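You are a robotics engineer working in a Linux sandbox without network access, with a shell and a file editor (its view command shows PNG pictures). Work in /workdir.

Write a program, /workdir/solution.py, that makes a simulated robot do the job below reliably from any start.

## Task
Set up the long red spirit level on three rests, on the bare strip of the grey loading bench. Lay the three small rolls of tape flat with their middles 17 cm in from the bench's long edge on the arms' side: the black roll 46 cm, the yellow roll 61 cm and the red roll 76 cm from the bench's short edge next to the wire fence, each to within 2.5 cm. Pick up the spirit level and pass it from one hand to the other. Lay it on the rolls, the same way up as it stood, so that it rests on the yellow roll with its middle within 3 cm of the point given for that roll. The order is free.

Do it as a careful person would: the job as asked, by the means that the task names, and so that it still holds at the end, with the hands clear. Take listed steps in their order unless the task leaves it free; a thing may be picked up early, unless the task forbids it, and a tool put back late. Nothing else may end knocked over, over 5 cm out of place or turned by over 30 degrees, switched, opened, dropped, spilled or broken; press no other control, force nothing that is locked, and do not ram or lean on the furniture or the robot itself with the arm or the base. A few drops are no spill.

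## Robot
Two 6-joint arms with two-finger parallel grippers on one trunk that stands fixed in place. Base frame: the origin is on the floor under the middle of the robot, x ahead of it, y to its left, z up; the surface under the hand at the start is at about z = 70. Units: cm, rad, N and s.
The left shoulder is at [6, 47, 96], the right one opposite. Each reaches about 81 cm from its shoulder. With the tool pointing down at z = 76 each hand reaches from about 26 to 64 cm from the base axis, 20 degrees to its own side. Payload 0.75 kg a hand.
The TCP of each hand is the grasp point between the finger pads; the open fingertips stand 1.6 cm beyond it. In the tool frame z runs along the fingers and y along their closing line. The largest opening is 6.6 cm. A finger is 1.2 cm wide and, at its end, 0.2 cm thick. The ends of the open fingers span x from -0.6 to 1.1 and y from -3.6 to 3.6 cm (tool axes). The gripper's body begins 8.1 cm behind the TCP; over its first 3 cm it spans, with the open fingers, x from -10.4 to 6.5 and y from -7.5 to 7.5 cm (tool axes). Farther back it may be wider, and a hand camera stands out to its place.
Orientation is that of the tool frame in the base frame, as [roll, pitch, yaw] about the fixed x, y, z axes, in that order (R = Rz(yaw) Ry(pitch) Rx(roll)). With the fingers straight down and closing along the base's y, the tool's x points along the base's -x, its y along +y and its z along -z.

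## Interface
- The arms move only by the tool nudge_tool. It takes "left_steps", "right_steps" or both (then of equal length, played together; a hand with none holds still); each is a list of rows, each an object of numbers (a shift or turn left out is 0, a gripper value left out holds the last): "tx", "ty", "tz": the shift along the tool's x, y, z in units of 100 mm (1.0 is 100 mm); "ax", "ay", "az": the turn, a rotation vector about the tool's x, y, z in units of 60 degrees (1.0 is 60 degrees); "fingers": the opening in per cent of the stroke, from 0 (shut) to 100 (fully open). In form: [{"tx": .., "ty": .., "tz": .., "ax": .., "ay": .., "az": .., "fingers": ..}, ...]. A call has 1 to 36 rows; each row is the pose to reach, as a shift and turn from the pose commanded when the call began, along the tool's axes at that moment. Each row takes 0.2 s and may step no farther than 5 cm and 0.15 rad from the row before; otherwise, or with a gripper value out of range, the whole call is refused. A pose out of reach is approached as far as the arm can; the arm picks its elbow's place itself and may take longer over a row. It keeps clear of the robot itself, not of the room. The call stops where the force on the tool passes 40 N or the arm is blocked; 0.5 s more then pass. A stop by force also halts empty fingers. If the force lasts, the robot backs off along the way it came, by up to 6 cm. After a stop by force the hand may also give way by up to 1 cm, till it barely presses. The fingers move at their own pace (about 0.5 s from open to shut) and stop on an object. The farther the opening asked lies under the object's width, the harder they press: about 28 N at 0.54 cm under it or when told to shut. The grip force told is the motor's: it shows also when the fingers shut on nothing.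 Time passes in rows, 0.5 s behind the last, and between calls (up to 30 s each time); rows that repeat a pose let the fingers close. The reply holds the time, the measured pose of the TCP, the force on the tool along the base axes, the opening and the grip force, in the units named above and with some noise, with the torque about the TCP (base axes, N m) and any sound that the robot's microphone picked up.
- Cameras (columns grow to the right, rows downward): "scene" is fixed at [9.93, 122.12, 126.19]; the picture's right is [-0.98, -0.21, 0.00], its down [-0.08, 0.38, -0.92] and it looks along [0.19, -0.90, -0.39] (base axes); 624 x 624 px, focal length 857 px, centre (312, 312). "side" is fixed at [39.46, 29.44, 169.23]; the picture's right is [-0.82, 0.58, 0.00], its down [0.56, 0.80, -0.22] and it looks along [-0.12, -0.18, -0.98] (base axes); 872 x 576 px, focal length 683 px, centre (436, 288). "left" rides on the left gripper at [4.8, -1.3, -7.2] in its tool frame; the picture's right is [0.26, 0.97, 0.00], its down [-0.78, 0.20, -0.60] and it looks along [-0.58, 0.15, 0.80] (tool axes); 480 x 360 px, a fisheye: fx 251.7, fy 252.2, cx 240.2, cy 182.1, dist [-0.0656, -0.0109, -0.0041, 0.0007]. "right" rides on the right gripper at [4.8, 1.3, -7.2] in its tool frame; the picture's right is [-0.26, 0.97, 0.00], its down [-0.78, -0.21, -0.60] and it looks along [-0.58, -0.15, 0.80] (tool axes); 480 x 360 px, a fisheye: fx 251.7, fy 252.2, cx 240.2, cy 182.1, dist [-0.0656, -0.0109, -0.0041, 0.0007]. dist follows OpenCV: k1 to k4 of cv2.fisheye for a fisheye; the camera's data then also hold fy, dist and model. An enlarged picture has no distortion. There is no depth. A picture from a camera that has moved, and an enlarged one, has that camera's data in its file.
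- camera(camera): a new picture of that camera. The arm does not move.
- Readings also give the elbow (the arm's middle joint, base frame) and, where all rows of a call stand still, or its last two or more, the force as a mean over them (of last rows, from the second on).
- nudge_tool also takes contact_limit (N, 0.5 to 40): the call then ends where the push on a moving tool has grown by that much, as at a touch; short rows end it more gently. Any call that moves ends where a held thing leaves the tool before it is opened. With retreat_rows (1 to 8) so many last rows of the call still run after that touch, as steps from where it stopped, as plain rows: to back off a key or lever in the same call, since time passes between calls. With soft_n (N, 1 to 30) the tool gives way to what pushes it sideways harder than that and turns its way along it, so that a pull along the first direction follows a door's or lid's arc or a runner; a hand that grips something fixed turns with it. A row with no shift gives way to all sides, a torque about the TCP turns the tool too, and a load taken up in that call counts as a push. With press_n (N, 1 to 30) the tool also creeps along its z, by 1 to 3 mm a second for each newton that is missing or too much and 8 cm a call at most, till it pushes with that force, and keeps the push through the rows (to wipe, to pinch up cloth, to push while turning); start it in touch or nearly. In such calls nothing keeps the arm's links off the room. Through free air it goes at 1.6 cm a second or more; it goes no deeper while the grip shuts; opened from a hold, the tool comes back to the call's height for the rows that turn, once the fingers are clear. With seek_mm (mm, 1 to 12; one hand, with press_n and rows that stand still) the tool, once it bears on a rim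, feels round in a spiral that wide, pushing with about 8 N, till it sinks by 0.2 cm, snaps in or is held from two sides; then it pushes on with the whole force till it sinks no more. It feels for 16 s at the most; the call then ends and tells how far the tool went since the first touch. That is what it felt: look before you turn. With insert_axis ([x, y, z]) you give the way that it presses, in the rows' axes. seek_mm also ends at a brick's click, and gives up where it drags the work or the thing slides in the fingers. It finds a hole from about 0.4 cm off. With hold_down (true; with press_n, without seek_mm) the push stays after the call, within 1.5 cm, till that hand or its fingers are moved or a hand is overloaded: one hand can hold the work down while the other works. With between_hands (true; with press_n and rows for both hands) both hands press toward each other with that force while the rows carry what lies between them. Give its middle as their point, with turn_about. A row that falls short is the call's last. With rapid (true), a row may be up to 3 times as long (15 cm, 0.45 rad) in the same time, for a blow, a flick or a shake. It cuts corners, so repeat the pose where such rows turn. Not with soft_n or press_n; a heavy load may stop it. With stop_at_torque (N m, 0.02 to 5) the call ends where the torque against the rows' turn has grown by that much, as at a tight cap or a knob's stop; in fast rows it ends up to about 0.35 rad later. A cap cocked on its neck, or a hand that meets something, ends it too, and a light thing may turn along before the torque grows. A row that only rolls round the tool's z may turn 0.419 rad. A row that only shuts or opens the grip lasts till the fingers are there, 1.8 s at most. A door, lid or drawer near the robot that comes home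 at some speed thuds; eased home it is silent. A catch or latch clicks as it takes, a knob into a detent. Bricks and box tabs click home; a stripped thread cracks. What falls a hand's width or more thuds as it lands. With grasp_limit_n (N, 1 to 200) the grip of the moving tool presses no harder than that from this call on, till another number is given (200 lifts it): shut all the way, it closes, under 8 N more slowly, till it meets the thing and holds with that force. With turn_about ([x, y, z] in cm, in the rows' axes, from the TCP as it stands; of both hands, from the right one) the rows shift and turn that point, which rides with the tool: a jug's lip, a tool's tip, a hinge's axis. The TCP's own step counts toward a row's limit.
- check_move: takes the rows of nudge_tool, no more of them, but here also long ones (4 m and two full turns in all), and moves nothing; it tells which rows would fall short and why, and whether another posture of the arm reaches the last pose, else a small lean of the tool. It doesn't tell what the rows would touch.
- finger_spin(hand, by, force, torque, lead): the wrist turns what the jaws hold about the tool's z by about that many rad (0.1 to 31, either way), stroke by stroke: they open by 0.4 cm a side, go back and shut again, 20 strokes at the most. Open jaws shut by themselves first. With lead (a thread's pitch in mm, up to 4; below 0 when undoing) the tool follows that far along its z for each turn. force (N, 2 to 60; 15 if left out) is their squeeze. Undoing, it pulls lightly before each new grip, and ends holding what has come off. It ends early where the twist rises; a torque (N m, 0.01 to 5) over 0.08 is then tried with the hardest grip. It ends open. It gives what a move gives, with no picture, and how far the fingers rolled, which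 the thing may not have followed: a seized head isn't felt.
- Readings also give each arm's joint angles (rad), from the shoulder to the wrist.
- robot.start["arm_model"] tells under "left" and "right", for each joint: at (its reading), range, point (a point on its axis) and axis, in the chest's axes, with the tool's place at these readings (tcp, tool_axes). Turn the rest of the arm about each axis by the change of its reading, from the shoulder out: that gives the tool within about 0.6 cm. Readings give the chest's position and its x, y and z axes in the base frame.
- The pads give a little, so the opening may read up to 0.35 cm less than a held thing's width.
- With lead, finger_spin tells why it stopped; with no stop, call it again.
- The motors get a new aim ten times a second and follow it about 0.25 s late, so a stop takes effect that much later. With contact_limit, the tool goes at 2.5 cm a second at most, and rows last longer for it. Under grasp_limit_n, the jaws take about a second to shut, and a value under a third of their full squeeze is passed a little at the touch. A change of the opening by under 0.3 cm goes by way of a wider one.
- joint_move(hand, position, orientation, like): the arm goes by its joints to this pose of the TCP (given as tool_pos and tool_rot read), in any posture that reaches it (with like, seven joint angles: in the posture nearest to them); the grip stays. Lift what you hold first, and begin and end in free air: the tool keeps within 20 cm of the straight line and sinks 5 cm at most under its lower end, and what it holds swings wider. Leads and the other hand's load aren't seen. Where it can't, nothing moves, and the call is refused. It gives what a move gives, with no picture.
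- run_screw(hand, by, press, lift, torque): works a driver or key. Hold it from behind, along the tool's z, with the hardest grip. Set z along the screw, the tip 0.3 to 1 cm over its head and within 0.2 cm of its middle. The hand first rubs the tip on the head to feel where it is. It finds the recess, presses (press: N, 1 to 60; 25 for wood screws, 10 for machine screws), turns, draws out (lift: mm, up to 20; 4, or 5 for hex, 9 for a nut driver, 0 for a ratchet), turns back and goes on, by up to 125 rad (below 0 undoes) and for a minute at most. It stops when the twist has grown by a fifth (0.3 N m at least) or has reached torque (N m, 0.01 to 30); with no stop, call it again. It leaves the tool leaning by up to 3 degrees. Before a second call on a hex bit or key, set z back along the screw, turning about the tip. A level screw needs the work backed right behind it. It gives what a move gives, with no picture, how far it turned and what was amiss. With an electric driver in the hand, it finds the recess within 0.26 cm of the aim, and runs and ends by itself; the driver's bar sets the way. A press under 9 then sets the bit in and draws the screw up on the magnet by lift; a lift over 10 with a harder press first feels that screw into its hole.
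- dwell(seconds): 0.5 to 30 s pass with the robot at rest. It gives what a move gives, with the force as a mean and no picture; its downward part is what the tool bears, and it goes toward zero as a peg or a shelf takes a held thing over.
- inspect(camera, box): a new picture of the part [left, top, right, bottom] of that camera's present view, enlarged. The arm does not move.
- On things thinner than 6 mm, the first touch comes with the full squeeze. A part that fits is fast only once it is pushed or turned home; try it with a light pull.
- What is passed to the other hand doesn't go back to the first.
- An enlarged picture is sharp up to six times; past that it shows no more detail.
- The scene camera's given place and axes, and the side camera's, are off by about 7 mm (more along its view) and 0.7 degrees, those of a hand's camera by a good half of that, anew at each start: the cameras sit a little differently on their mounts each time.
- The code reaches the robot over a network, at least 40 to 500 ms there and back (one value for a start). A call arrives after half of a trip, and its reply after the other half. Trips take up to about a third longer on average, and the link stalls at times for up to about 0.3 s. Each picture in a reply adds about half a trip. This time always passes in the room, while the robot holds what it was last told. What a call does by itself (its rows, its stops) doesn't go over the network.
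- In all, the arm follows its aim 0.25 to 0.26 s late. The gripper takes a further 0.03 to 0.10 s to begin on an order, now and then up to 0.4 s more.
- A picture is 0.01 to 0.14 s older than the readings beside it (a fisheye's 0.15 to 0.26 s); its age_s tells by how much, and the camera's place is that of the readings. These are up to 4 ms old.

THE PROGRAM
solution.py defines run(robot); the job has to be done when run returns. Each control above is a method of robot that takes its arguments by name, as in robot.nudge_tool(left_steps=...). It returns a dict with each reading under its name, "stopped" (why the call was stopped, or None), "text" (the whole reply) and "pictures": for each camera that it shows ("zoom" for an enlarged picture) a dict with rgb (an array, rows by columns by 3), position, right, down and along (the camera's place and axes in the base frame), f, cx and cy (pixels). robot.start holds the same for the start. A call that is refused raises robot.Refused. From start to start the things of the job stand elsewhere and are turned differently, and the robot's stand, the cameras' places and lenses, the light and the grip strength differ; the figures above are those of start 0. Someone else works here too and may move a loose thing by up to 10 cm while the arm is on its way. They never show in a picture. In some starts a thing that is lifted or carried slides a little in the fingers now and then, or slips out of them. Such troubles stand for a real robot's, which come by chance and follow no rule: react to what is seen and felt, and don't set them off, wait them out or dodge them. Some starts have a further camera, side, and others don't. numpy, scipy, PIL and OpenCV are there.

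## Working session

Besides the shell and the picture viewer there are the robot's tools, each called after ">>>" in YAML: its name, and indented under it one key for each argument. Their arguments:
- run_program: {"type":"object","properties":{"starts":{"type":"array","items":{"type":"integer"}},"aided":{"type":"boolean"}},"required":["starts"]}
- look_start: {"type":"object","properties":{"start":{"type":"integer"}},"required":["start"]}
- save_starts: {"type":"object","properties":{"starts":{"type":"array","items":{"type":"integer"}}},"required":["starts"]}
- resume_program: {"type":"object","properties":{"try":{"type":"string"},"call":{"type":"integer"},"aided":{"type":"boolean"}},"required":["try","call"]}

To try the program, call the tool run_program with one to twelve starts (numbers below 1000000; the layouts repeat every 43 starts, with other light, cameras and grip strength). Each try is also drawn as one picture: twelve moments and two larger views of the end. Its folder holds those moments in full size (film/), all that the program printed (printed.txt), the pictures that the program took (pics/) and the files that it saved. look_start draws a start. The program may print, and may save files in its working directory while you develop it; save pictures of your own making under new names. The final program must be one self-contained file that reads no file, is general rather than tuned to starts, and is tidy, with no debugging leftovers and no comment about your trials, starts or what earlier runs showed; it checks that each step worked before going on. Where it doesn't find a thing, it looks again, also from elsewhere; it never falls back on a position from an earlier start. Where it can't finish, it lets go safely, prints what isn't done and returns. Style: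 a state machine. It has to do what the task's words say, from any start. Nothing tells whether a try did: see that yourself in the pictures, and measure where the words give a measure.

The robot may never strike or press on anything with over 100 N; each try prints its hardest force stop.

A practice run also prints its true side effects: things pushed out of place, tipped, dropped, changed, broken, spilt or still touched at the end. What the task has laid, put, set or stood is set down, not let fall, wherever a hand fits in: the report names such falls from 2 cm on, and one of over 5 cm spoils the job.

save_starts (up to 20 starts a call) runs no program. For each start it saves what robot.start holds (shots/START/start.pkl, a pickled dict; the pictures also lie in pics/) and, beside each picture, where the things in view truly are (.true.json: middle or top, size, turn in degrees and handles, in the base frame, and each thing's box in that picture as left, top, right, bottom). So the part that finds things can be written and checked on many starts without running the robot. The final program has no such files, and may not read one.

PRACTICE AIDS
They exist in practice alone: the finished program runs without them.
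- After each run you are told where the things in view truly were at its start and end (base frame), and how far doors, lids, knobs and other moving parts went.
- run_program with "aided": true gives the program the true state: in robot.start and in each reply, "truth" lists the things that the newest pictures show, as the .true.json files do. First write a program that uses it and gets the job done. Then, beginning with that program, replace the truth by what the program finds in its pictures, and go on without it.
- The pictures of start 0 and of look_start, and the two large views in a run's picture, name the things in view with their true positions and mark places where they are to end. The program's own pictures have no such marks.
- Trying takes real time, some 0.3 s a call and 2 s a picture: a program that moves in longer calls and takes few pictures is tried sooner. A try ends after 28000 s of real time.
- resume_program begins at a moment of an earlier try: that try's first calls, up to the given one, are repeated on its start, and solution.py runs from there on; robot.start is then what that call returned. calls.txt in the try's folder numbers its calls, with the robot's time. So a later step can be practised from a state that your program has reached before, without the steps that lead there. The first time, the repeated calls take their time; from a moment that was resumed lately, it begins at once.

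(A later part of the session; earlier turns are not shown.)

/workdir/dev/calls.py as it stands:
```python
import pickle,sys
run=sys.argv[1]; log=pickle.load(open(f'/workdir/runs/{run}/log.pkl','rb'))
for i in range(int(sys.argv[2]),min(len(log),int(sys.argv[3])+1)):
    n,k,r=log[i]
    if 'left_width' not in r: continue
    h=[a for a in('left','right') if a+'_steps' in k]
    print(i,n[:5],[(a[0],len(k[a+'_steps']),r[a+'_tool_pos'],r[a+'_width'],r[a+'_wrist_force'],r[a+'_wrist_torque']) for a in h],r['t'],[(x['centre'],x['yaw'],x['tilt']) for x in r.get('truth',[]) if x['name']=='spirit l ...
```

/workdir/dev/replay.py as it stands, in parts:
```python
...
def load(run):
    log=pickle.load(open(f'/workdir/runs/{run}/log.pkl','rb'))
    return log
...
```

```bash
cd /workdir && cat src/p5_plan.py
```

```text
# ---------------------------------------------------------------- planning

HOVER = 8.0  # how far back from a grip the hand stops to look
PINCH_OPENING, CLASP_OPENING = 3.6, 5.2
PASS_HEIGHT = BENCH_TOP + 4.5 + LEVEL_HALF[2]  # of the level's middle
# Places for the pass, over the rolls or else well clear of them: inset, part of the way from the robot's middle to the goal.
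MEETINGS = (*itertools.product((GOAL_INSET, GOAL_INSET - 1.5), (0.0, 0.25, 0.5)), (9.0, 0.0), (6.0, 0.0), (3.0, 0.0))
# Grips on the level, best first: distance from its middle, lean, height of the fingertips over its axis.
# Farther from the middle, its weight would turn it in the fingers.
CLASPS = ((2.7, 0.48, -0.45), (3.4, 0.48, -0.45), (2.7, 0.35, -0.45), (3.4, 0.57, 0.5), (4.1, 0.48, -0.45), (4.1, 0.57, 0.5))
TURNING_CLASPS = ((2.9, 0.0, -0.45), (2.9, 0.15, -0.45))
PINCH_LEANS = (-0.2, 0.0, 0.1, 0.25, 0.35, 0.45, 0.55, 0.65)
ROOMY, TIGHT = 1.6, 0.4  # distances from other things: all that is wanted, and the least that will do
HAND_POINTS = np.vstack([box_points(low, high, 2.5) for low, high in HAND_BOXES])
FINGER_POINTS = np.vstack([*np.linspace(FINGER_HULL[:4], FINGER_HULL[4:8], 6), *np.linspace(FINGER_HULL[4:8], FINGER_HULL[8:], 4)])
LEVEL_POINTS = box_points(-LEVEL_HALF, LEVEL_HALF, 2.0)

# A thing's way in one hand, from one pose to another. The grip is the tool's pose in the thing's frame.
Move = namedtuple("Move", "thing arm grip start goal")


def best_of(options):
    """The best of some pairs of a merit and a choice; its choice is None if none of them will do."""
    return max((option for option in options if option[0] > -math.inf), key=lambda option: option[0], default=(-math.inf, None))


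def hand_points(opening):
    return np.vstack([HAND_POINTS, finger_points(FINGER_POINTS, opening, -1), finger_points(FINGER_POINTS, opening, 1)])


def outside(*excesses):
    """The least distance of some points from a body, given how far they lie beyond each of its faces."""
    excess = np.array(excesses)
    return float(np.min(np.linalg.norm(np.maximum(excess, 0.0), axis=0) + np.minimum(excess.max(axis=0), 0.0)))


def pinch(side, lean):
    """A grip on a roll's wall, with one finger in the hole."""
    axes = tool_axes(0.0, lean)
    return Pose(1.6 * UP - axes @ [0.25, side * 2.3, TIP - 1.0 / math.cos(lean)], axes)


def clasps(arm, level, half):
    """Grips from above on the level at a pose, beside its vial on one half. The hand leans to its own side.

    A level that isn't upright has to be turned about its length. The hand may then also face the other way
    and lean less, which lets its wrist swing toward the robot.
    """
    tip = tip_of(level) if rests(level) else 0.0
    styles = [(*style, 1.0) for style in CLASPS] + ([] if upright(level) else [(*style, -1.0) for style in TURNING_CLASPS])
    grips = []
    for offset, lean, height, facing in styles:
        axes = tool_axes(math.pi / 2 * (1.0 - facing * arm.side), -facing * lean)
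        fingertips = np.array([half * (offset + 0.5), 0.0, -0.45] if tip else [half * offset, 0.0, height])
        grips.append(compose(tipped(flat_pose(0.0, 0.0, 0.0), -tip), Pose(fingertips - axes @ [0.3, 0.0, TIP], axes)))
    return grips


def rests(pose):
    """Whether a thing's pose is one on the bench or the rolls, not in the air."""
    return pose.pos[2] < PASS_HEIGHT - 2.1


def upright(pose):
    return pose.axes[2, 2] > 0.98


def opening_for(thing, pose):
    """How far the fingers open to go round a thing."""
    return PINCH_OPENING if thing != LEVEL else FULL_OPENING if tip_of(pose) else CLASP_OPENING


def glide(first, last):
    """Poses up to the last one, on which the wrist goes straight and the hand never turns through its back."""
    ends = first, last
    headings = [math.atan2(-pose.axes[0, 1], pose.axes[1, 1]) for pose in ends]
    wrists = [Pose(place(pose, WRIST * UP), turn(-heading * UP) @ pose.axes) for pose, heading in zip(ends, headings)]
    count = math.ceil(max(effort(first, last), 30.0 * abs(headings[1] - headings[0]), 0.1) / 3.5)
    poses = []
    for part in np.arange(1, count + 1) / count:
        wrist = blend(*wrists, part)
        axes = turn(np.interp(part, (0, 1), headings) * UP) @ wrist.axes
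        height = np.interp(part, (0, 1), (first.pos[2], last.pos[2]))
        poses.append(Pose(np.r_[(wrist.pos - WRIST * axes[:, 2])[:2], height], axes))
    return poses


class Planner:
    """Chooses grips and ways that the arms can reach and that keep clear of everything else."""

    def __init__(self, body, scene):
        self.body, self.scene = body, scene

    def gap(self, points, without=()):
        """The least distance of some points from the furniture and the things, some of these left out."""
        inset, height = within(self.scene.bench, points)[:, 0], points[:, 2]
        gaps = [outside(STRIP_DEPTH - inset, height - TRAY_TOP), outside(CELLS_INSET - inset, height - CELLS_TOP),
                outside(points[:, 0] - PLATE_FRONT, height - PLATE_TOP)]
        for thing in ROLLS + (LEVEL,):
            pose = None if thing in without else self.scene.pose(thing) or self.scene.last_known.get(thing)
            if pose and thing == LEVEL:
                gaps.append(outside(*(np.abs(within(pose, points)) - LEVEL_HALF).T))
            elif pose:
                gaps.append(outside(np.hypot(*(points - pose.pos).T[:2]) - ROLL_RADIUS, height - BENCH_TOP - ROLL_HEIGHT))
        return min(gaps)

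    def merit(self, arm, tool, opening, without):
        """How well a pose suits taking or leaving a thing, with the way to it; minus infinity if not at all.

        Near full stretch the joints' friction reads as a great force, which may stop the arm.
        """
        spare = arm.spare_reach(tool)
        if spare < 0.0:
            return -math.inf
        hand = hand_points(opening)
        gap = self.gap(np.vstack([place(tool, hand), place(backed(tool, HOVER / 2), hand),
                                  place(backed(tool, HOVER), hand_points(FULL_OPENING))]), without)
        cloth = np.hypot(*(CLOTH_GRID[self.scene.cloth] - tool.pos).T[:2]).min(initial=3.5)
        return 2.0 * min(gap, ROOMY) + 0.8 * cloth - 2.3 * math.exp(-spare / 2.0) if gap > TIGHT else -math.inf

    def pick_merit(self, move):
        return self.merit(move.arm, compose(move.start, move.grip), opening_for(move.thing, move.start), (move.thing,))

    def best_turn(self, arm, grip, spot, without):
        """The best way round a roll for a grip on it: its merit, and the roll's frame turned that way."""
        outward = math.atan2(*(spot - arm.points[1])[1::-1])
        options = []
        for swing in np.arange(-1.6, 1.7, 0.2):
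            frame = flat_pose(*spot, outward + swing)
            options.append((self.merit(arm, compose(frame, grip), PINCH_OPENING, without) - 0.3 * swing ** 2, frame))
        for merit, frame in sorted(options, key=lambda option: -option[0])[:4]:
            tool = compose(frame, grip)
            if merit > -math.inf and arm.posture(tool) is not None and arm.posture(backed(tool, HOVER)) is not None:
                return merit, frame
        return -math.inf, None

    def roll_move(self, colour, goal):
        """The best move that takes a roll to a pose, and its merit; the move is None if there is none."""
        best, without = (-math.inf, None), (colour,)
        if self.gap(place(goal, ROLL_POINTS), without) < 2 * TIGHT:
            return best
        for arm, side, lean in itertools.product(self.body.arms, (-1, 1), PINCH_LEANS):
            grip = pinch(side, lean)
            taking, start = self.best_turn(arm, grip, self.scene.pose(colour).pos, without)
            leaving, end = self.best_turn(arm, grip, goal.pos, without) if start else (-math.inf, None)
            merit = taking + leaving - 6.0 * (lean - 0.05) ** 2
            if merit > best[0]:
                best = merit, Move(colour, arm, grip, start, end)
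        return best

    def direct_move(self, colours):
        """The best move that takes one of some rolls straight to its place, or None."""
        return best_of(self.roll_move(colour, self.scene.goal(colour)) for colour in colours)[1]

    def in_the_way(self, colour, pose):
        """Whether a roll at a pose would hinder the laying of another."""
        return any(apart(pose.pos, self.scene.goal(other).pos) < 3 * ROLL_RADIUS for other in ROLLS if other != colour)

    def staging_move(self, colours):
        """A move that brings a roll off another's place, or nearer to its own for the other hand; or None."""
        shifts = sorted(itertools.product((-9.0, -6.0, -3.0, 0.0), np.arange(-24.0, 25.0, 3.0)), key=np.linalg.norm)
        hinders = {colour: self.in_the_way(colour, self.scene.pose(colour)) for colour in colours}
        for colour in sorted(colours, key=lambda colour: (not hinders[colour], colour != "yellow")):
            goal = self.scene.goal(colour)
            limit = math.inf if hinders[colour] else apart(self.scene.pose(colour).pos, goal.pos) - 2.0
            for shift in shifts:
                spot = compose(goal, flat_pose(*shift, 0.0))
                if 0.0 < np.linalg.norm(shift) < limit and not self.in_the_way(colour, spot):
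                    move = self.roll_move(colour, spot)[1]
                    if move:
                        return move
        return None

    def clasp_merit(self, arm, tool):
        merit = self.merit(arm, tool, CLASP_OPENING, (LEVEL,))
        feasible = merit > -math.inf and all(arm.posture(backed(tool, distance)) is not None for distance in (0.0, HOVER))
        return merit if feasible else -math.inf

    def level_moves(self, arm, start, goals, half=None):
        """A hand's moves of the level from a pose to any of some others, with their merits. Earlier ones count more.

        It grips the half of the level on its own side, unless another is given. A stretched arm can lower
        the level and take it farther out, but hardly lift it or draw it in.
        """
        lifts = rests(start) or not upright(start)
        for rank, grip in enumerate(clasps(arm, start, half or arm.side)):
            tool = compose(start, grip)
            if lifts and arm.spare_reach(tool) < STRETCHED - 2.0:
                continue
            taking = (4.0 if lifts else 1.0) * self.clasp_merit(arm, tool)
            for order, goal in enumerate(goals if taking > -math.inf else ()):
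                end = compose(goal, grip)
                drawn = min(STRETCHED + 1.0, math.inf if lifts else arm.spare_reach(end)) - arm.spare_reach(tool)
                merit = taking + self.clasp_merit(arm, end) - (3.0 if lifts else 1.5) * max(drawn, 0.0) - 0.2 * rank - 0.3 * order
                yield merit, Move(LEVEL, arm, grip, start, goal)

    def laying_moves(self, arm, start):
        """A hand's moves of the level onto the rolls, a little to its own side if that spares its reach.

        One that it has to turn upright may also be stood on the bench first, to be gripped anew.
        """
        goals = [compose(self.scene.goal(LEVEL), flat_pose(arm.side * shift, 0.4 * shift, 0.0)) for shift in (0.0, 0.7, 1.4)]
        if not upright(start):
            goals.append(shifted(self.meeting(8.0), (BENCH_TOP + LEVEL_HALF[2] - PASS_HEIGHT) * UP))
        return self.level_moves(arm, start, goals)

    def meeting(self, inset, part=0.0):
        """A pose of the level in the air before the robot's middle, or a part of the way along toward its place."""
        along = np.interp(part, (0, 1), (within(self.scene.bench, np.zeros(3))[1], GOAL_ALONG["yellow"]))
        return compose(self.scene.bench, flat_pose(inset, along, PASS_HEIGHT - BENCH_TOP, math.pi / 2))

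    def passing_move(self, givers):
        """The best move that holds the level out for the other hand, if possible just over the rolls; or None.

        One that lies on its side is turned partly upright, so that the other hand can take it by its top.
        """
        tip = tip_of(self.scene.level)
        options = []
        for giver, spot, part in itertools.product(givers, MEETINGS, (0.25, 0.38, 0.5, 0.62, 0.75) if tip else (0.0,)):
            giving, move = best_of(self.level_moves(giver, self.scene.level, [tipped(self.meeting(*spot), part * tip)]))
            if move:
                laying = best_of(self.laying_moves(self.body.other(giver), move.goal))[0]
                options.append((giving + laying + 0.4 * spot[0] - 2.0 * abs(part - 0.5), move))
        return best_of(options)[1]

    def taking_move(self, taker, level):
        """The move that takes the level from the other hand to the rolls, with room between the hands."""
        holding = KDTree(place(self.body.other(taker).tool, hand_points(CLASP_OPENING)))
        move = best_of((merit, move) for merit, move in self.laying_moves(taker, level)
                       if holding.query(place(compose(level, move.grip), hand_points(CLASP_OPENING)))[0].min() > ROOMY)[1]
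        if move is None:
            raise Trouble(f"the {taker.name} hand can't take the level where it is held out")
        return move

    def clearing_spots(self, arm):
        """Free places for the level at the front of the bench, best first, and on a hand's own side if possible."""
        tip = tip_of(self.scene.level)
        down = (BENCH_TOP + LEVEL_HALF[1 if tip else 2] - PASS_HEIGHT) * UP
        spots = [tipped(shifted(self.meeting(inset), down + arm.side * shift * self.scene.bench.axes[:, 1]), tip)
                 for inset in (6.0, 4.0) for shift in (6.0, 12.0, 0.0, 18.0, -6.0, -12.0, -18.0)]
        gaps = [min(self.gap(place(spot, LEVEL_POINTS), (LEVEL,)), 4.0) for spot in spots]
        return [spots[index] for index in np.argsort(np.negative(gaps), kind="stable")
                if gaps[index] > ROOMY and effort(spots[index], self.scene.level) > 2.0]

    def clearing_move(self, arms):
        """A move that puts the level out of the rolls' way, and where its hand can easily lift it again; or None."""
        return best_of((merit + best_of(self.laying_moves(self.body.other(arm), self.meeting(9.0)))[0], move)
                       for arm, half in itertools.product(arms, (1.0, -1.0))
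                       for merit, move in [best_of(self.level_moves(arm, self.scene.level, self.clearing_spots(arm), half))])[1]

    def route(self, arm, goal, points, heights, without=()):
        """A short way to a pose for points that ride with the tool, which keeps above the lowest height that will do."""
        start, best = arm.tool, (math.inf, None)
        for height, detour in itertools.product(heights, (0.0, -5.0, 5.0, -10.0, 10.0)):
            cost = height + 0.2 * abs(detour)
            if cost >= best[0]:
                continue
            first, last = (shifted(pose, max(height - pose.pos[2], 0.0) * UP) for pose in (start, goal))
            way = [first] + glide(first, last)
            bulge = np.sin(np.linspace(0.0, math.pi, len(way)))
            way = [shifted(pose, detour * part * self.scene.bench.axes[:, 0]) for pose, part in zip(way, bulge)]
            gaps = np.array([self.gap(place(pose, points), without) for pose in way])
            cost += 4.0 * np.sum(np.maximum(ROOMY - gaps, 0.0) ** 2)
            if cost < best[0] and gaps.min() > min(TIGHT, gaps[0] - 0.1) and min(map(arm.spare_reach, way)) > -0.8:
                best = cost, way
        if best[1] is None:
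            raise Trouble(f"the {arm.name} hand has no free way")
        return best[1]

    def lookouts(self, spot):
        """Hands and poses for them from which to look for a thing: round a spot first, then all over the bench."""
        arms = sorted(self.body.arms, key=lambda arm: apart(arm.tool.pos, spot) + apart(arm.points[1], spot))
        near = [(arm, compose(flat_pose(*spot[:2], BENCH_TOP, -arm.side * heading),
                              Pose(np.array([-9.0, 0.0, 16.0]), tool_axes(0.0, 0.1))))
                for heading in (0.7, 1.5, 0.0) for arm in arms]
        wide = [(arm, survey_pose(arm, *values)) for arm in arms for values in SURVEY]
        return [(arm, pose) for arm, pose in near + wide if arm.side * pose.pos[1] > -8.0
                and self.gap(place(pose, hand_points(FULL_OPENING))) > ROOMY and arm.posture(pose) is not None]
```

```bash
cd /workdir && cat src/p6_job.py; cat dev/build.sh; cat dev/pics.py
```

```text
# ---------------------------------------------------------------- the job

# Poses of a hand, mirrored for the other: ahead, out to its side, height, heading toward the middle, lean.
SURVEY = ((34.0, 14.0, 92.0, 0.0, -0.2), (39.0, 14.0, 92.0, 0.6, 0.25), (39.0, 22.0, 92.0, 1.3, -0.4),
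          (28.0, 22.0, 85.0, 0.6, 0.25), (28.0, 42.0, 85.0, 0.6, 0.0), (35.0, 40.0, 88.0, -0.5, -0.1))
PARKED = (30.0, 42.0, 92.0, 0.0, 0.0)
ROLL_TOLERANCE, LEVEL_TOLERANCE = 1.3, 2.4
MAX_CHOICES, MAX_TROUBLES = 40, 12

State = enum.Enum("State", "SURVEY CHOOSE FIND PICK CARRY PASS LAY CHECK RECOVER FINISH END")


def survey_pose(arm, ahead, out, height, heading, lean):
    return Pose(np.array([ahead, arm.side * out, height]), tool_axes(-arm.side * heading, lean))


class Job:
    """The state machine. Each state's method gives the next state; Trouble leads to RECOVER."""

    def __init__(self, robot):
        self.body = Body(robot)
        self.scene = Scene(self.body)
        self.planner = Planner(self.body, self.scene)
        self.move = None  # the move under way
        self.holding = False  # whether its hand has the thing
        self.giver = None  # the hand that first picked up the level
        self.passed = False
        self.checked = False  # whether everything has been seen anew since the last move
        self.surveys = self.choices = self.troubles = 0
        self.recoveries = 0  # tries at the recovery under way

    def run(self):
        states = {State.SURVEY: self.survey, State.CHOOSE: self.choose, State.FIND: self.find, State.PICK: self.pick,
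                  State.CARRY: self.carry, State.PASS: self.hand_over, State.LAY: self.lay, State.CHECK: self.check,
                  State.RECOVER: self.recover, State.FINISH: self.finish}
        state = State.SURVEY
        while state is not State.END:
            try:
                state = states[state]()
            except Trouble as trouble:
                print(f"{state.name}: {trouble}")
                self.troubles += 1
                state = State.END if state is State.FINISH or self.recoveries > 8 else State.RECOVER
        undone = self.undone()
        print("Not done: " + "; ".join(undone) if undone else "Done: the level rests on the three rolls.")

    # ---- states

    def survey(self):
        """Looks over the bench with both hands, and from a little elsewhere if its edges didn't show."""
        self.surveys += 1
        shots = list(self.scene.shots)
        for values in SURVEY:
            goals = {arm: shifted(survey_pose(arm, *values), (self.surveys - 1) * np.array([0.0, 3.0 * arm.side, 3.0]))
                     for arm in self.body.arms}
            self.body.play({arm: arm.commands(glide(arm.tool, goal), 20.0) for arm, goal in goals.items()}, FULL_OPENING)
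            shots += [self.scene.shoot(arm) for arm in self.body.arms]
        self.scene.calibrate(shots)
        return State.CHOOSE

    def choose(self):
        """Decides what to do next from where things are."""
        self.choices += 1
        self.move = None
        if self.choices > MAX_CHOICES or self.troubles > MAX_TROUBLES:
            return State.FINISH
        if not self.bench_known():
            return State.SURVEY if self.surveys < 3 else State.FINISH
        if self.missing():
            return State.FIND
        if not self.undone():
            return State.FINISH if self.checked else State.CHECK
        astray = [colour for colour in ROLLS if not self.in_place(colour)]
        self.move = self.move_for_rolls(astray) if astray else self.move_for_level()
        if self.move is None:
            print("No hand can make the next move.")
        return State.PICK if self.move else State.FINISH

    def find(self):
        """Looks for a thing from one place after another."""
        thing = self.missing()[0]
        for arm, pose in self.planner.lookouts(self.scene.last_known.get(thing, self.scene.goal(thing)).pos):
            self.bring(arm, pose)
            self.scene.look(arm)
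            if self.scene.pose(thing):
                return State.CHOOSE
        return State.FINISH

    def pick(self):
        """Goes to the thing, makes sure that it is still there, and grips it."""
        thing, arm, grip, start, _ = self.move
        merit = self.planner.pick_merit(self.move)
        self.bring(arm, backed(compose(start, grip), HOVER))
        for distance in (3.5, 0.0) if thing == LEVEL else (0.0,):
            seen = self.scene.pose_in(self.scene.look(arm), thing)
            if seen is None:
                self.scene.forget(thing, start)
            else:
                self.move = self.move._replace(start=seen if thing == LEVEL else Pose(seen.pos, start.axes))
            if (seen is None or effort(start, self.move.start) > 1.5 or self.missing()
                    or self.planner.pick_merit(self.move) < merit - 0.8):
                self.body.move(arm, [backed(compose(start, grip), HOVER)], 8.0)
                return State.CHOOSE
            self.approach(arm, backed(compose(self.move.start, grip), distance), opening_for(thing, start))
        self.checked = False
        self.scene.forget(thing, self.move.start)
        self.shut(arm, grip)
        self.holding = True
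        if thing == LEVEL:
            self.giver = self.giver or arm
            self.scene.level_rests = list(itertools.product((BENCH_TOP, BENCH_TOP + ROLL_HEIGHT), (False, True)))
        return State.CARRY

    def carry(self):
        """Takes the thing, low over the bench, to the other hand or to just above its place."""
        thing, arm, grip, start, goal = self.move
        seated = self.scene.shoot(arm).view if thing == LEVEL and rests(start) else None
        way = self.lift(goal)
        if seated and level_likeness(seated, self.scene.shoot(arm).view, self.held_pose()) < 0.65:
            raise Trouble(f"the level has slid down in the {arm.name} hand")
        self.body.move(arm, way, 9.0)
        self.confirm_grip(arm, grip)
        if rests(goal):
            return State.LAY
        self.body.settle(arm, compose(goal, grip), 0.5)
        return State.PASS

    def hand_over(self):
        """The other hand takes the level in the air, and the first lets go once it has."""
        giver = self.move.arm
        taker = self.body.other(giver)
        self.scene.forget(LEVEL, self.held_pose())
        self.travel(taker, backed(compose(self.held_pose(), self.planner.taking_move(taker, self.held_pose()).grip), HOVER))
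        self.confirm_grip(giver, self.move.grip)
        level = self.scene.follow_level(taker, self.held_pose())
        if level is None or place(level, LEVEL_CORNERS)[:, 2].min() < BENCH_TOP + ROLL_HEIGHT:
            raise Trouble(f"the {taker.name} hand's camera doesn't show the level held out in the air")
        taking = self.planner.taking_move(taker, level)
        self.approach(taker, compose(level, taking.grip), CLASP_OPENING)
        self.confirm_grip(giver, self.move.grip)
        self.shut(taker, taking.grip)
        self.body.relax(taker)
        opening = opening_for(LEVEL, self.move.start)
        self.move, self.passed = taking, True
        self.let_go(giver, opening)
        self.confirm_grip(taker, taking.grip)
        self.park(giver)
        return State.CARRY

    def lay(self):
        """Sets the thing down, lets go and looks where it is."""
        self.set_down(self.move.goal)
        self.scene.look(self.move.arm)
        return State.CHOOSE

    def check(self):
        """Has everything looked at once more."""
        for thing in ROLLS + (LEVEL,):
            self.scene.forget(thing, self.scene.pose(thing))
        self.checked = True
        return State.CHOOSE

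    def recover(self):
        """Sets down what is still held and frees the hands, by a shorter way each time that this fails."""
        self.recoveries += 1
        if self.move:
            thing, arm, _, start, _ = self.move
            other = self.body.other(arm)
            if self.recoveries <= 2:
                if other.tool.pos[2] < BENCH_TOP + 13.0:
                    self.let_go(other, FULL_OPENING)
                self.park(other)
            if self.holding and arm.opening > 0.8 and self.recoveries <= 5:
                spot = self.refuge()
                if self.recoveries == 1:
                    self.body.move(arm, self.lift(spot), 9.0)
                self.set_down(shifted(self.held_pose(), (spot.pos - self.held_pose().pos) * UP))
            else:
                self.scene.forget(thing, self.held_pose() if self.holding else start)
                self.holding = False
                self.let_go(arm, opening_for(thing, start))
            self.scene.look(arm)
        self.recoveries = 0
        return State.CHOOSE

    def finish(self):
        for arm in self.body.arms:
            self.park(arm)
        return State.END

    # ---- what is done, and what comes next

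    def bench_known(self):
        edges = [index for shot in self.scene.shots for index in shot.edges]
        return 3 <= edges.count(0) < len(edges)

    def missing(self):
        return [thing for thing in (LEVEL,) + ROLLS if self.scene.pose(thing) is None]

    def in_place(self, thing):
        pose, goal = self.scene.pose(thing), self.scene.goal(thing)
        if pose is None:
            return False
        if thing == LEVEL:
            return (np.linalg.norm(pose.pos - goal.pos) < LEVEL_TOLERANCE and tip_of(pose) == 0.0
                    and len(self.scene.rolls_under(pose)) == len(ROLLS))
        return apart(pose.pos, goal.pos) < ROLL_TOLERANCE + 0.6 * self.passed

    def undone(self):
        names = {**{colour: f"the {colour} roll" for colour in ROLLS}, LEVEL: "the level"}
        faults = [f"{name} {'is not in its place' if self.scene.pose(thing) else 'was not found'}"
                  for thing, name in names.items() if not self.in_place(thing)]
        return faults + ["the level has not been passed"] * (not self.passed)

    def level_hands(self):
        """The hands that may take up the level: it never goes back to the one that gave it away."""
        if self.giver is None:
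            return self.body.arms
        return [self.body.other(self.giver) if self.passed else self.giver]

    def move_for_rolls(self, astray):
        """Straight to a roll's place if possible; else the level, or a roll, is moved to make that so."""
        move = self.planner.direct_move(astray)
        if move:
            return move
        level, clearing = self.scene.level, self.planner.clearing_move(self.level_hands())
        if clearing:
            self.scene.level = clearing.goal
            move = self.planner.direct_move(astray) and clearing
            self.scene.level = level
        at_front = within(self.scene.bench, place(level, LEVEL_CORNERS))[:, 0].max() < 10.0
        return move or self.planner.staging_move(astray) or (None if at_front else clearing)

    def move_for_level(self):
        if not self.passed:
            return self.planner.passing_move(self.level_hands()) or self.planner.clearing_move(self.level_hands())
        if tip_of(self.scene.level):
            return None
        return best_of(self.planner.laying_moves(self.body.other(self.giver), self.scene.level))[1]

    # ---- steps that the states share

    def travel(self, arm, goal):
        heights = min(arm.tool.pos[2], goal.pos[2]) + np.array([0.0, 3.0, 6.0, 10.0, 15.0])
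        way = self.planner.route(arm, goal, hand_points(FULL_OPENING), heights)
        self.body.move(arm, way + [goal], 20.0, FULL_OPENING)

    def park(self, arm):
        goal = survey_pose(arm, *PARKED)
        if arm.side * arm.tool.pos[1] < PARKED[1] - 4.0 or arm.tool.pos[2] < PARKED[2] - 6.0:
            self.travel(arm, goal)

    def bring(self, arm, goal):
        """Takes an empty hand to a pose, with the other one out of its way."""
        self.park(self.body.other(arm))
        self.travel(arm, goal)

    def approach(self, arm, goal, opening):
        """Goes in along the fingers, lining up once more shortly before the end."""
        for distance, tolerance in ((2.5, 0.3), (0.0, 0.2)):
            if within(goal, arm.tool.pos)[2] < -distance - 1.5:
                self.body.move(arm, [backed(goal, distance)], 7.0, opening)
                if self.body.settle(arm, backed(goal, distance), tolerance) > 0.7:
                    raise Trouble(f"something is in the {arm.name} hand's way")

    def shut(self, arm, grip):
        self.body.fingers(arm, self.width_for(grip) + 0.7, 0.0)
        self.confirm_grip(arm, grip)
        arm.loaded = self.move.thing == LEVEL

    def width_for(self, grip):
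        return 1.5 if self.move.thing != LEVEL else 2 * LEVEL_HALF[np.abs(grip.axes[:, 1]).argmax()]

    def confirm_grip(self, arm, grip):
        if abs(arm.opening - self.width_for(grip)) > 0.6:
            raise Trouble(f"the {arm.name} hand doesn't hold the thing: its fingers are {arm.opening:.1f} cm apart")

    def held_pose(self):
        return compose(self.move.arm.tool, inverse(self.move.grip))

    def refuge(self):
        """Where to put the held thing after trouble: at the end of its way if it is there, else at the beginning."""
        _, _, _, start, goal = self.move
        spot = goal if apart(self.held_pose().pos, goal.pos) < 2.5 else start
        if rests(spot):
            return self.scene.off_the_edge(spot)
        tip = tip_of(start if rests(start) else goal)
        below = tipped(flat_pose(*spot.pos[:2], BENCH_TOP + LEVEL_HALF[1 if tip else 2], yaw_of(spot)), tip)
        return shifted(below, ROLL_HEIGHT * bool(self.scene.rolls_under(below)) * UP)

    def lift(self, goal):
        """Raises the held thing as its way to a pose asks. Gives the rest of the way, which ends over a pose of rest."""
        thing, arm, grip, _, _ = self.move
        load = within(grip, LEVEL_POINTS if thing == LEVEL else ROLL_POINTS)
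        heights = np.array([PASS_HEIGHT, PASS_HEIGHT + 3.0] if thing == LEVEL else BENCH_TOP + np.array([2.3, 3.6, 7.0]))
        tool = compose(goal, grip)
        first, *way = self.planner.route(arm, tool, np.vstack([hand_points(arm.opening), load]),
                                         heights + tool.pos[2] - goal.pos[2], (thing,))
        if first.pos[2] > arm.tool.pos[2] + 0.8:
            first = self.scene.off_the_edge(first)
            if arm.spare_reach(arm.tool) < STRETCHED:
                first = shifted(first, 0.6 * unit((first.pos - arm.points[1]) * [1.0, 1.0, 0.0]))  # spares the elbow
            self.body.move(arm, [first], 5.0)
            self.confirm_grip(arm, grip)
            self.body.settle(arm, first, 0.6)
        return way

    def set_down(self, goal):
        """Lowers the held thing until something stops it, and lets go."""
        thing, arm, grip, _, _ = self.move
        for depth in (-1.2, *np.arange(0.8 if thing == LEVEL else 0.5, 2.8, 0.6)):
            tool = shifted(compose(goal, grip), -depth * UP)
            self.body.move(arm, [tool], 4.0)
            if arm.tool.pos[2] > tool.pos[2] + (0.35 if depth > 0.0 else 0.8):
                break
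            if depth < 0.0:
                self.body.settle(arm, tool, 0.35)
        self.scene.forget(thing, goal)
        self.holding = False
        self.let_go(arm, opening_for(thing, goal))

    def let_go(self, arm, opening):
        """Opens the fingers and draws them back the way they came."""
        self.body.relax(arm)
        arm.loaded = False
        self.body.fingers(arm, min(arm.opening + 0.6, opening), opening)
        self.body.move(arm, [backed(arm.tool, HOVER)], 7.0)
        self.body.fingers(arm, FULL_OPENING)


def run(robot):
    Job(robot).run()
#!/bin/bash
cd /workdir; cat src/p[1-6]_*.py > solution.py; for f in "$@"; do cat dev/$f.py >> solution.py; done
import sys,pickle,cv2,numpy as np
from PIL import Image
run=sys.argv[1]; log=pickle.load(open(f'runs/{run}/log.pkl','rb')); idx=list(map(int,sys.argv[2:])); T=[]
for i in idx:
    while not log[i][2]['pictures']: i-=1
    for c,p in log[i][2]['pictures'].items():
        im=cv2.resize(cv2.imdecode(p['rgb'],1),(560,420)); cv2.putText(im,f'{i} {c}',(4,16),0,0.6,(255,255,0),1); T.append(im)
while len(T)%3: T.append(0*T[0])
Image.fromarray(np.vstack([np.hstack(T[i:i+3]) for i in range(0,len(T),3)])).save('my/pics.png')
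```

```bash
cd /workdir && cat dev/rec.py dev/trace.py; python dev/calls.py 019_start319 38 55; python dev/pics.py 019_start319 47; ls runs | tail -30; ls dev
```

```text
# ---- development wrapper: records every call
import pickle as _pickle, traceback as _tb, time as _time
class _Rec:
    def __init__(s, robot):
        s._r=robot; s.start=robot.start; s.Refused=robot.Refused; s.log=[('start',None,robot.start)]; s.last=robot.start; s.time=0
    def __getattr__(s,name):
        f=getattr(s._r,name)
        def call(**k):
            r=f(**k); s.log.append((name,k,r)); s.last=r; s.time=r.get('t',s.time)
            if r.get('stopped'): note('STOPPED',r['stopped'])
            for l in r['text'].split('\n'):
                if 'sound' in l or 'short' in l: note('TEXT',l)
            return r
        return call
_notes=[]; _rec=[None]
def note(*a):
    _notes.append('[%d] '%(len(_rec[0].log)-1)+' '.join(np.array2string(x,precision=2,suppress_small=True) if isinstance(x,np.ndarray) else '%.2f'%x if isinstance(x,float) else str(x) for x in a))
def true(name):
    return [t for t in _rec[0].last.get('truth',[]) if t['name']==name]
_run=run
def run(robot):
    r=_rec[0]=_Rec(robot); del _notes[:]
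    try: _run(r)
    except Exception: note(_tb.format_exc()); print(_tb.format_exc()[-600:])
    finally:
        open('notes.txt','w').write('\n'.join(_notes)+'\n')
        _pickle.dump([(n,k,{a:b for a,b in x.items() if a!='pictures'}|{'pictures':{c:{**p,'rgb':cv2.imencode('.png',p['rgb'])[1]} for c,p in x['pictures'].items() if n!='start' }}) for n,k,x in r.log],open('log.pkl','wb'))


# ---- development: notes on each state, set against the truth where there is one
def _truth_text(job):
    t=_rec[0].last.get('truth') or []
    out=[]
    for x in t:
        if x['name']=='insulating tape': out.append('T%s%s'%(x['centre'],' tilt%s'%x['tilt'] if x.get('tilt') else ''))
        if x['name']=='spirit level': out.append('L%s y%s t%s'%(x['centre'],x['yaw'],x['tilt']))
    return ' '.join(out).replace(', ',',')
def _wrap(cls,name,after):
    f=getattr(cls,name)
    def g(self,*a,**k):
        try: r=f(self,*a,**k)
        except Trouble as t:
            note(name,'TROUBLE',t); raise
        after(self,r,*a); return r
    setattr(cls,name,g)
def _H(p): return round(math.degrees(math.atan2(-p.axes[0,1],p.axes[1,1])))
def _state(name):
    def after(job,r):
        m=job.move; extra=''
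        if name=='choose' and m:
            t=compose(m.start,m.grip); extra='%s %s lean%.2f h%d>%d from%s to%s merit%.1f'%(m.thing,m.arm.name,math.acos(-t.axes[2,2]),_H(t),_H(compose(m.goal,m.grip)),m.start.pos.round(1),m.goal.pos.round(1),job.planner.pick_merit(m))
        if name in('survey','finish'):
            b=job.scene.bench; extra='bench%s %.2f edges%s '%(b.pos.round(2),math.degrees(yaw_of(b)),[sum(i in s.edges for s in job.scene.shots) for i in(0,1)])+' '.join('%s%s'%(t[0],job.scene.pose(t).pos.round(1) if job.scene.pose(t) else None) for t in ROLLS+(LEVEL,))
            extra+=' '+' '.join('%s%s'%(a.name,np.degrees(a.errors[:6]).round(1)) for a in job.body.arms)
        if name in('pick','carry','hand_over') and m: extra='w%.2f F%s held%s'%(m.arm.opening,_rec[0].last.get(m.arm.name+'_gripper_force'),job.held_pose().pos.round(1))
        note('t%.0f'%_rec[0].time,name.upper(),'->',r.name,extra,_truth_text(job) if name!='choose' else '')
    _wrap(Job,name,after)
for _n in('survey','choose','find','pick','carry','hand_over','lay','check','recover','finish'): _state(_n)
_wrap(Scene,'look',lambda s,r,arm:note('   look',arm.name,' '.join('%s%s'%(t[0],s.pose_in(r,t).pos.round(1)) for t in ROLLS+(LEVEL,) if s.pose_in(r,t)),'yaw%.1f tip%.1f'%(math.degrees(yaw_of(r.level)),tip_of(r.level)) if r.level else '',list(r.edges),'|',_truth_text(None)))
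_wrap(Scene,'follow_level',lambda s,r,arm,g:note('   follow',arm.name,'FAILED') if r is None else note('   follow',arm.name,r.pos,'shift',within(g,r.pos),'turn',np.degrees(turn_of(g.axes.T@r.axes)),'|',_truth_text(None)))
_wrap(Body,'settle',lambda s,r,arm,g,tol:note('   settle',arm.tool.pos-g.pos,'lead',arm.chain(arm.command)[0].pos-arm.chain(arm.joints)[0].pos,'F',_rec[0].last[arm.name+'_wrist_force'],'spare%.1f'%arm.spare_reach(g)))
38 nudge [('l', 5, [41.73, 31.67, 74.21], 1.33, [8.8, -4.1, -11.7], [-0.13, -0.44, -0.07])] 71.0 [([33.5, 6.7, 72.6], 90.0, 0)] 
39 nudge [('l', 14, [45.86, 13.25, 74.36], 1.33, [-13.1, 11.7, 3.0], [-0.33, -0.33, 0.07])] 74.7 [([33.5, 6.7, 72.6], 90.0, 0)] 
40 nudge [('l', 4, [45.98, 13.24, 73.24], 1.33, [-11.6, 8.6, 5.5], [0.23, 0.43, 0.05])] 76.4 [([33.5, 6.7, 72.6], 90.0, 0)] 
41 nudge [('l', 5, [46.14, 13.1, 71.91], 1.33, [-10.3, 7.8, 9.1], [0.46, 0.42, -0.07])] 78.2 [([33.5, 6.7, 72.6], 90.0, 0)] 
42 nudge [('l', 2, [46.16, 13.09, 71.92], 1.33, [1.3, -0.7, -2.6], [-0.1, -0.2, 0.01])] 79.5 [([33.5, 6.7, 72.6], 90.0, 0)] 
43 nudge [('l', 3, [46.16, 13.08, 71.93], 3.58, [0.0, -0.8, -2.1], [-0.09, -0.18, -0.01])] 81.2 [([33.5, 6.7, 72.6], 90.0, 0)] 
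44 nudge [('l', 8, [45.46, 13.51, 79.76], 3.58, [15.0, -11.6, -7.0], [-0.38, -0.26, 0.01])] 83.7 [([33.5, 6.7, 72.6], 90.0, 0)] 
45 nudge [('l', 2, [45.3, 13.5, 79.77], 6.59, [12.4, -9.9, -7.2], [-0.14, -0.06, 0.02])] 85.2 [([33.5, 6.7, 72.6], 90.0, 0)] 
46 dwell [] 86.5 [([33.5, 6.7, 72.6], 90.0, 0)] 
48 nudge [('l', 14, [29.75, 41.57, 91.89], 6.59, [11.5, -3.6, -3.0], [0.01, -0.45, -0.01])] 99.6 [([33.5, 6.7, 72.6], 90.0, 0)] 
015_start25
015_start7
016_start216
016_start217
016_start218
016_start219
016_start223
016_start224
017_start258
017_start269
017_start270
017_start274
017_start284
017_start299
018_start264
018_start270
018_start274
018_start295
019_start311
019_start314
019_start315
019_start316
019_start318
019_start319
019_start320
019_start321
019_start322
019_start323
019_start324
019_start325
an1.py
an2.py
an3.py
an4.py
base.py
build.sh
calls.py
cov.py
cov2.py
e1.py
e2.py
e3.py
e4.py
e5.py
e6.py
e7.py
e8.py
fake.py
fing.py
force.py
fuzz.py
fuzz2.py
held.py
kin.py
lag.py
lag2.py
lay.py
layouts.json
ov.py
ov2.py
pics.py
piv.py
pnp.py
rec.py
replay.py
score.py
sol_007.py
sol_009.py
sol_010.py
sub.py
surv.py
survall.py
t.py
trace.py
tv.py
vial.py
vial2.py
vis0.py
```

View /workdir/my/pics.png

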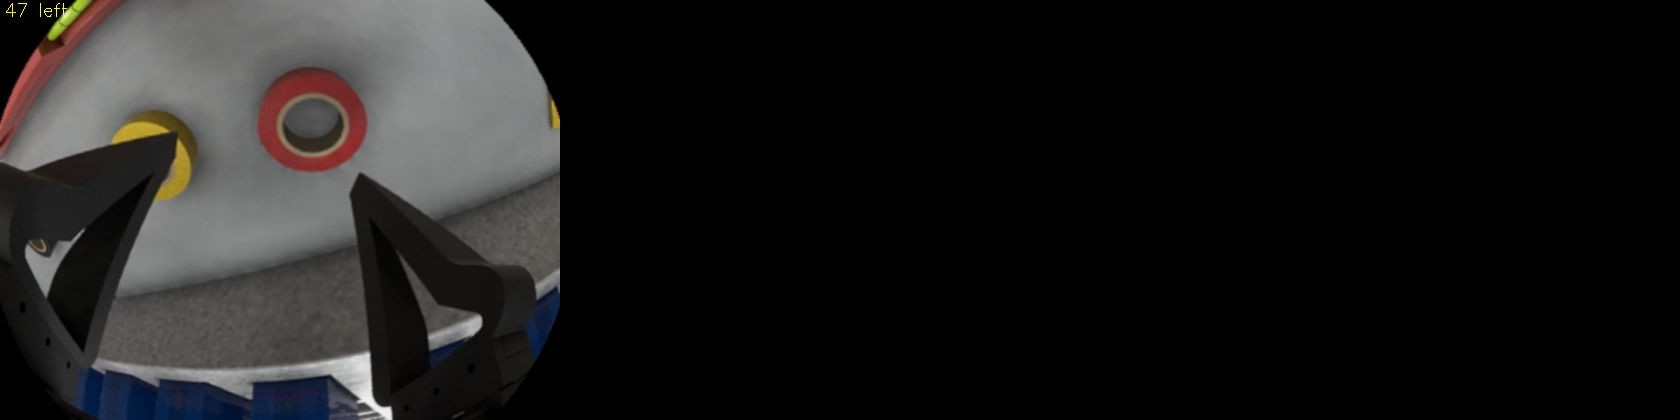

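```bash
cd /workdir && cat dev/replay.py dev/survall.py dev/score.py; ls runs | wc -l; ls runs; cat runs/019_start319/notes.txt | cut -c1-260 | tail -22
```

```text
# replays a logged run through the program that made it, and stores every hand picture with its calibrated pose
import sys,pickle,os,cv2,numpy as np
def load(run):
    log=pickle.load(open(f'/workdir/runs/{run}/log.pkl','rb'))
    return log
class Replay:
    class Refused(Exception): pass
    def __init__(s,log): s.log=log; s.i=0; s.start=log[0][2]
    def __getattr__(s,name):
        def call(**k):
            s.i+=1
            if s.i>=len(s.log) or s.log[s.i][0]!=name: raise StopIteration(f'diverged at {s.i}')
            r=dict(s.log[s.i][2]); r['pictures']={c:{**p,'rgb':cv2.imdecode(p['rgb'],1)} for c,p in r['pictures'].items()}
            return r
        return call
if __name__=='__main__':
    g={}; exec(open(sys.argv[1]).read().split('# ---- development wrapper')[0],g)
    for run in sys.argv[2:]:
        log=load(run); r=Replay(log); job=g['Job'](r); out=[]; sc=job.scene
        shoot=sc.shoot; follow=sc.follow_level
        def sh(arm):
            s=shoot(arm); out.append(dict(i=r.i,arm=arm.name,shot=s,free=np.packbits(s.view.free>0),guess=None,opening=arm.opening,known=sc.level and tuple(sc.level),level_rests=list(sc.level_rests))); return s
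        def fo(arm,guess):
            try: return follow(arm,guess)
            finally: out[-1]['guess']=tuple(guess)
        sc.shoot=sh; sc.follow_level=fo
        try: job.run()
        except StopIteration as e: print(e)
        for o in out:
            s=o.pop('shot'); o['pose']=tuple(s.camera()[0]); o['pic']=log[o['i']][2]['pictures'][o['arm']]; o['truth']=log[o['i']][2].get('truth'); o['area']=sc.area(); o['bench']=tuple(sc.bench)
        pickle.dump(out,open(f'/workdir/runs/{run}/views.pkl','wb')); print(run,len(out))
import sys,os; src=open('dev/surv.py').read().split("if __name__")[0]; exec(src)
from scipy.signal import find_peaks
for run in sys.argv[1:]:
    run=os.path.basename(run)
    try: job,shots,log=shots_of(run,12)
    except Exception as e: print(run,'ERR',e); continue
    if len(shots)<12: continue
    l=L[int(run.split('start')[1])%43]; sc=job.scene; sc.calibrate(shots); tb=flat_pose(l['xc']-14.5,l['yc']-61,70)
    v=getattr(sc,'votes',None); pk=sorted([(round(v[i]),round((i-v.argmax())*.25,1)) for i in find_peaks(np.r_[v,0])[0]],reverse=True)[:3] if v is not None else ''
    err=[within(sc.bench,sc.pose(c).pos)[:2]-within(tb,[*r,70])[:2] if sc.pose(c) else [9,9] for c,r in zip(ROLLS,l['rolls'])]
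    print(run,(sc.bench.pos-tb.pos)[:2],'n',[sum(i in s.edges for s in shots) for i in range(3)],pk,'rel',np.mean(err,0),'max%.2f'%np.abs(err).max(),flush=True)
# checks the true end state of aided runs from their logs
import sys,pickle,json,glob,numpy as np
L=json.load(open('/workdir/dev/layouts.json'))
for d in sorted(sum((glob.glob(f'/workdir/runs/{p}_start*') for p in sys.argv[1:]),[])):
    s=int(d.split('start')[1]); l=L[s%43]; x=l['xc']+2.5; yc=l['yc']
    log=pickle.load(open(d+'/log.pkl','rb')); tr=[r['truth'] for n,k,r in log if r.get('truth')]
    T=[t for t in tr[-1] if t['name']=='insulating tape']; lv=[t for t in tr[-1] if t['name']=='spirit level']
    e=[round(float(np.hypot(t['centre'][0]-x,t['centre'][1]-yc-dy)),1) for t,dy in zip(T,(15,-15,0))]
    n=open(d+'/notes.txt').read()
    print(s,s%43,'rolls',e,'level',[(round(float(np.hypot(t['centre'][0]-x,t['centre'][1]-yc)),1),t['centre'][2],t['tilt']) for t in lv],'stops',n.count('STOPPED'),'troubles',n.count('TROUBLE'),'picks',n.count('CHOOSE -> PICK'),'finds',n.count('CHOOSE -> FIND'))
71
004_start2
005_start2
005_start3
005_start8
006_start20
006_start4
007_start2
007_start3
008_start3
009_start0
009_start25
009_start3
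009_start34
010_start21
010_start25
010_start4
010_start40
011_start25
012_start25
013_start12
013_start2
013_start25
013_start7
014_start100
014_start101
014_start102
014_start103
014_start104
014_start105
014_start106
014_start107
014_start108
014_start109
014_start110
014_start111
015_start12
015_start215
015_start220
015_start221
015_start241
015_start243
015_start25
015_start7
016_start216
016_start217
016_start218
016_start219
016_start223
016_start224
017_start258
017_start269
017_start270
017_start274
017_start284
017_start299
018_start264
018_start270
018_start274
018_start295
019_start311
019_start314
019_start315
019_start316
019_start318
019_start319
019_start320
019_start321
019_start322
019_start323
019_start324
019_start325
[30] t38 SURVEY -> CHOOSE bench[ 29.74 -60.99  70.  ] -0.20 edges[12, 2] b[ 45.3 -18.8  70. ] y[45.2  4.1 70. ] r[42.3 33.6 70. ] l[33.5  6.9 72.5] left[ 0.8 -0.1  0.  -1.5 -0.3 -0.4] right[-0.9 -0.1 -0.1  1.6  1.3 -1.6] T[42.3,33.6,70.9] T[45.5,-18.6,70.9] T[
[30] t38 CHOOSE -> PICK red left lean0.10 h-20>-38 from[42.3 33.6 70. ] to[47.  14.9 70. ] merit6.0 
[33]    look left r[42.4 33.6 70. ]  [] | T[42.3,33.6,70.9] T[45.5,-18.6,70.9] T[45.3,4.2,70.9] L[33.5,6.7,72.6] y90.0 t0
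[34]    settle [ 0.09 -0.14  0.11] lead [ 0.39  0.09 -0.07] F [-8.2, 3.1, 5.9] spare22.6
[36]    settle [ 0.04 -0.01 -0.02] lead [-0.16  0.29 -0.34] F [2.9, -2.5, 4.5] spare22.1
[37] t69 PICK -> CARRY w1.33 F28.8 held[42.4 33.7 69.9] T[42.3,33.7,71.0] T[45.5,-18.6,70.9] T[45.3,4.2,70.9] L[33.5,6.7,72.6] y90.0 t0
[38]    settle [-0.05  0.06 -0.12] lead [ 0.41 -0.12  1.11] F [8.8, -4.1, -11.7] spare22.3
[39] t75 CARRY -> LAY w1.33 F29.5 held[46.9 15.  72.3] T[47.0,15.0,73.4] T[45.5,-18.6,70.9] T[45.3,4.2,70.9] L[33.5,6.7,72.6] y90.0 t0
[40]    settle [ 0.06 -0.01  0.02] lead [ 0.35 -0.18  0.13] F [-11.6, 8.6, 5.5] spare9.0
[47]    look left b[45.2  4.  70. ] y[45.2  4.1 70. ] r[47.3 14.8 70. ]  [] | T[47.3,14.8,70.9] T[45.5,-18.6,70.9] T[45.3,4.2,70.9] L[33.5,6.7,72.6] y90.0 t0
[47] t86 LAY -> CHOOSE  T[47.3,14.8,70.9] T[45.5,-18.6,70.9] T[45.3,4.2,70.9] L[33.5,6.7,72.6] y90.0 t0
[47] t86 CHOOSE -> FINISH  
[48] t100 FINISH -> END bench[ 29.73 -61.01  70.  ] -0.24 edges[12, 2] b[45.2  4.  70. ] y[45.2  4.1 70. ] r[47.3 14.8 70. ] l[33.5  6.9 72.5] left[ 0.8  0.  -0.1 -1.4 -0.4 -0.6] right[-0.9 -0.1 -0.1  1.6  1.3 -1.6] T[47.3,14.8,70.9] T[45.5,-18.6,70.9] T[45.3,
```

```bash
cd /workdir && cat dev/surv.py | head -40; python - <<'E'
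import pickle
log=pickle.load(open('/workdir/runs/019_start319/log.pkl','rb'))
print(log[47][2].keys()); print(log[47][2]['truth'])
E
```

```text
# replays the survey of logged runs through the present source
import sys,pickle,glob; sys.path.insert(0,'dev')
exec(''.join(open(f).read() for f in sorted(glob.glob('src/p[1-6]_*.py'))))
import json; np.set_printoptions(linewidth=200,suppress=True,precision=2)
L=json.load(open('dev/layouts.json'))
class R:
    class Refused(Exception): pass
def shots_of(run,limit=99):
    log=pickle.load(open(f'runs/{run}/log.pkl','rb')); r=R(); r.start=log[0][2]; job=Job(r); out=[]
    for i,(n,k,x) in enumerate(log):
        if n=='camera' and len(out)<limit:
            for a in job.body.arms: a.read(log[i-1][2])
            c=k['camera']; p=x['pictures'][c]; v=View({**p,'rgb':cv2.imdecode(p['rgb'],1)})
            job.body.picture=lambda c:v; s=job.scene.shoot(getattr(job.body,c)); s.rgb=cv2.imdecode(p['rgb'],1); out.append(s)
    return job,out,log
def draw(shots,name='my/pics.png',cols=3):
    from PIL import Image
    T=[]
    for s in shots:
        im=s.rgb.copy()
        for k,rays in s.edges.items():
            for p in s.view.to_pixels(rays): cv2.circle(im,tuple(int(v) for v in p.round()),1,(0,255,0) if k==0 else (255,0,255),-1)
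        T.append(im)
    while len(T)%cols: T.append(0*T[0])
    Image.fromarray(np.vstack([np.hstack(T[i:i+cols]) for i in range(0,len(T),cols)])).save(name)
if __name__=='__main__':
    job,shots,log=shots_of(sys.argv[1],12); job.scene.calibrate(shots); print(job.scene.bench.pos,[list(s.edges) for s in shots]); draw([shots[i] for i in (1,9,11,0,8,10)])
dict_keys(['stopped', 'text', 'taken', 'truth', 'pictures'])
[{'name': 'insulating tape', 'centre': [47.3, 14.8, 70.9], 'size': [6.2, 6.2, 1.9], 'yaw': -1.0, 'tilt': 0, 'foot_top_z': [70.0, 71.9]}, {'name': 'loading bench bare strip', 'top': [44.5, 0.0, 70.0], 'size': [120.0, 27.0], 'yaw': 90.0}, {'name': 'insulating tape', 'centre': [45.5, -18.6, 70.9], 'size': [6.2, 6.2, 1.9], 'yaw': 166.0, 'tilt': 0, 'foot_top_z': [70.0, 71.9]}, {'name': 'insulating tape', 'centre': [45.3, 4.2, 70.9], 'size': [6.2, 6.2, 1.9], 'yaw': -14.0, 'tilt': 0, 'foot_top_z': [70.0, 71.9]}, {'name': 'spirit level', 'centre': [33.5, 6.7, 72.6], 'size': [45.0, 2.2, 5.2], 'yaw': 90.0, 'tilt': 0, 'foot_top_z': [70.0, 75.2]}, {'name': 'battery cell', 'centre': [73.2, 18.7, 84.7], 'size': [7.2, 17.4, 20.7], 'yaw': 90.0, 'tilt': 0, 'foot_top_z': [74.4, 95.1]}, {'name': 'battery cell', 'centre': [73.2, 6.3, 84.7], 'size': [7.2, 17.4, 20.7], 'yaw': 90.0, 'tilt': 0, 'foot_top_z': [74.4, 95.1]}, {'name': 'battery cell', 'centre': [73.3, 31.2, 84.7], 'size': [7.2, 17.4, 20.7], 'yaw': 90.0, 'tilt': 0, 'foot_top_z': [74.4, 95.1]}, {'name': 'battery cell', 'centre': [73.3, -6.2, 84.7], 'size': [7.2, 17.4, 20.7], 'yaw': 90.0, 'tilt': 0, 'foot_top_z': [74.4, 95.1]}, {'name': 'microfibre cloth', 'centre': [44.8, 46.8, 70.3], 'corners': [[34.9, 38.0, 70.3], [53.5, 37.3, 70.3], [54.1, 55.9, 70.3], [35.5, 56.6, 70.3]], 'top_z': 70.5, 'own_corners': [[35.5, 56.6, 70.3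], [34.9, 38.0, 70.3], [53.5, 37.3, 70.3], [54.1, 55.9, 70.3]], 'lies_open': 1.0}, {'name': 'battery cell', 'centre': [73.3, -43.6, 84.7], 'size': [7.2, 17.4, 20.7], 'yaw': 90.0, 'tilt': 0, 'foot_top_z': [74.4, 95.1]}, {'name': 'battery cell', 'centre': [73.3, -31.2, 84.7], 'size': [7.2, 17.4, 20.7], 'yaw': 90.0, 'tilt': 0, 'foot_top_z': [74.4, 95.1]}, {'name': 'battery cell', 'centre': [73.3, 43.6, 84.7], 'size': [7.2, 17.4, 20.7], 'yaw': 90.0, 'tilt': 0, 'foot_top_z': [74.4, 95.1]}, {'name': 'battery cell', 'centre': [73.3, -18.6, 84.7], 'size': [7.2, 17.4, 20.7], 'yaw': 90.0, 'tilt': 0, 'foot_top_z': [74.4, 95.1]}]
```

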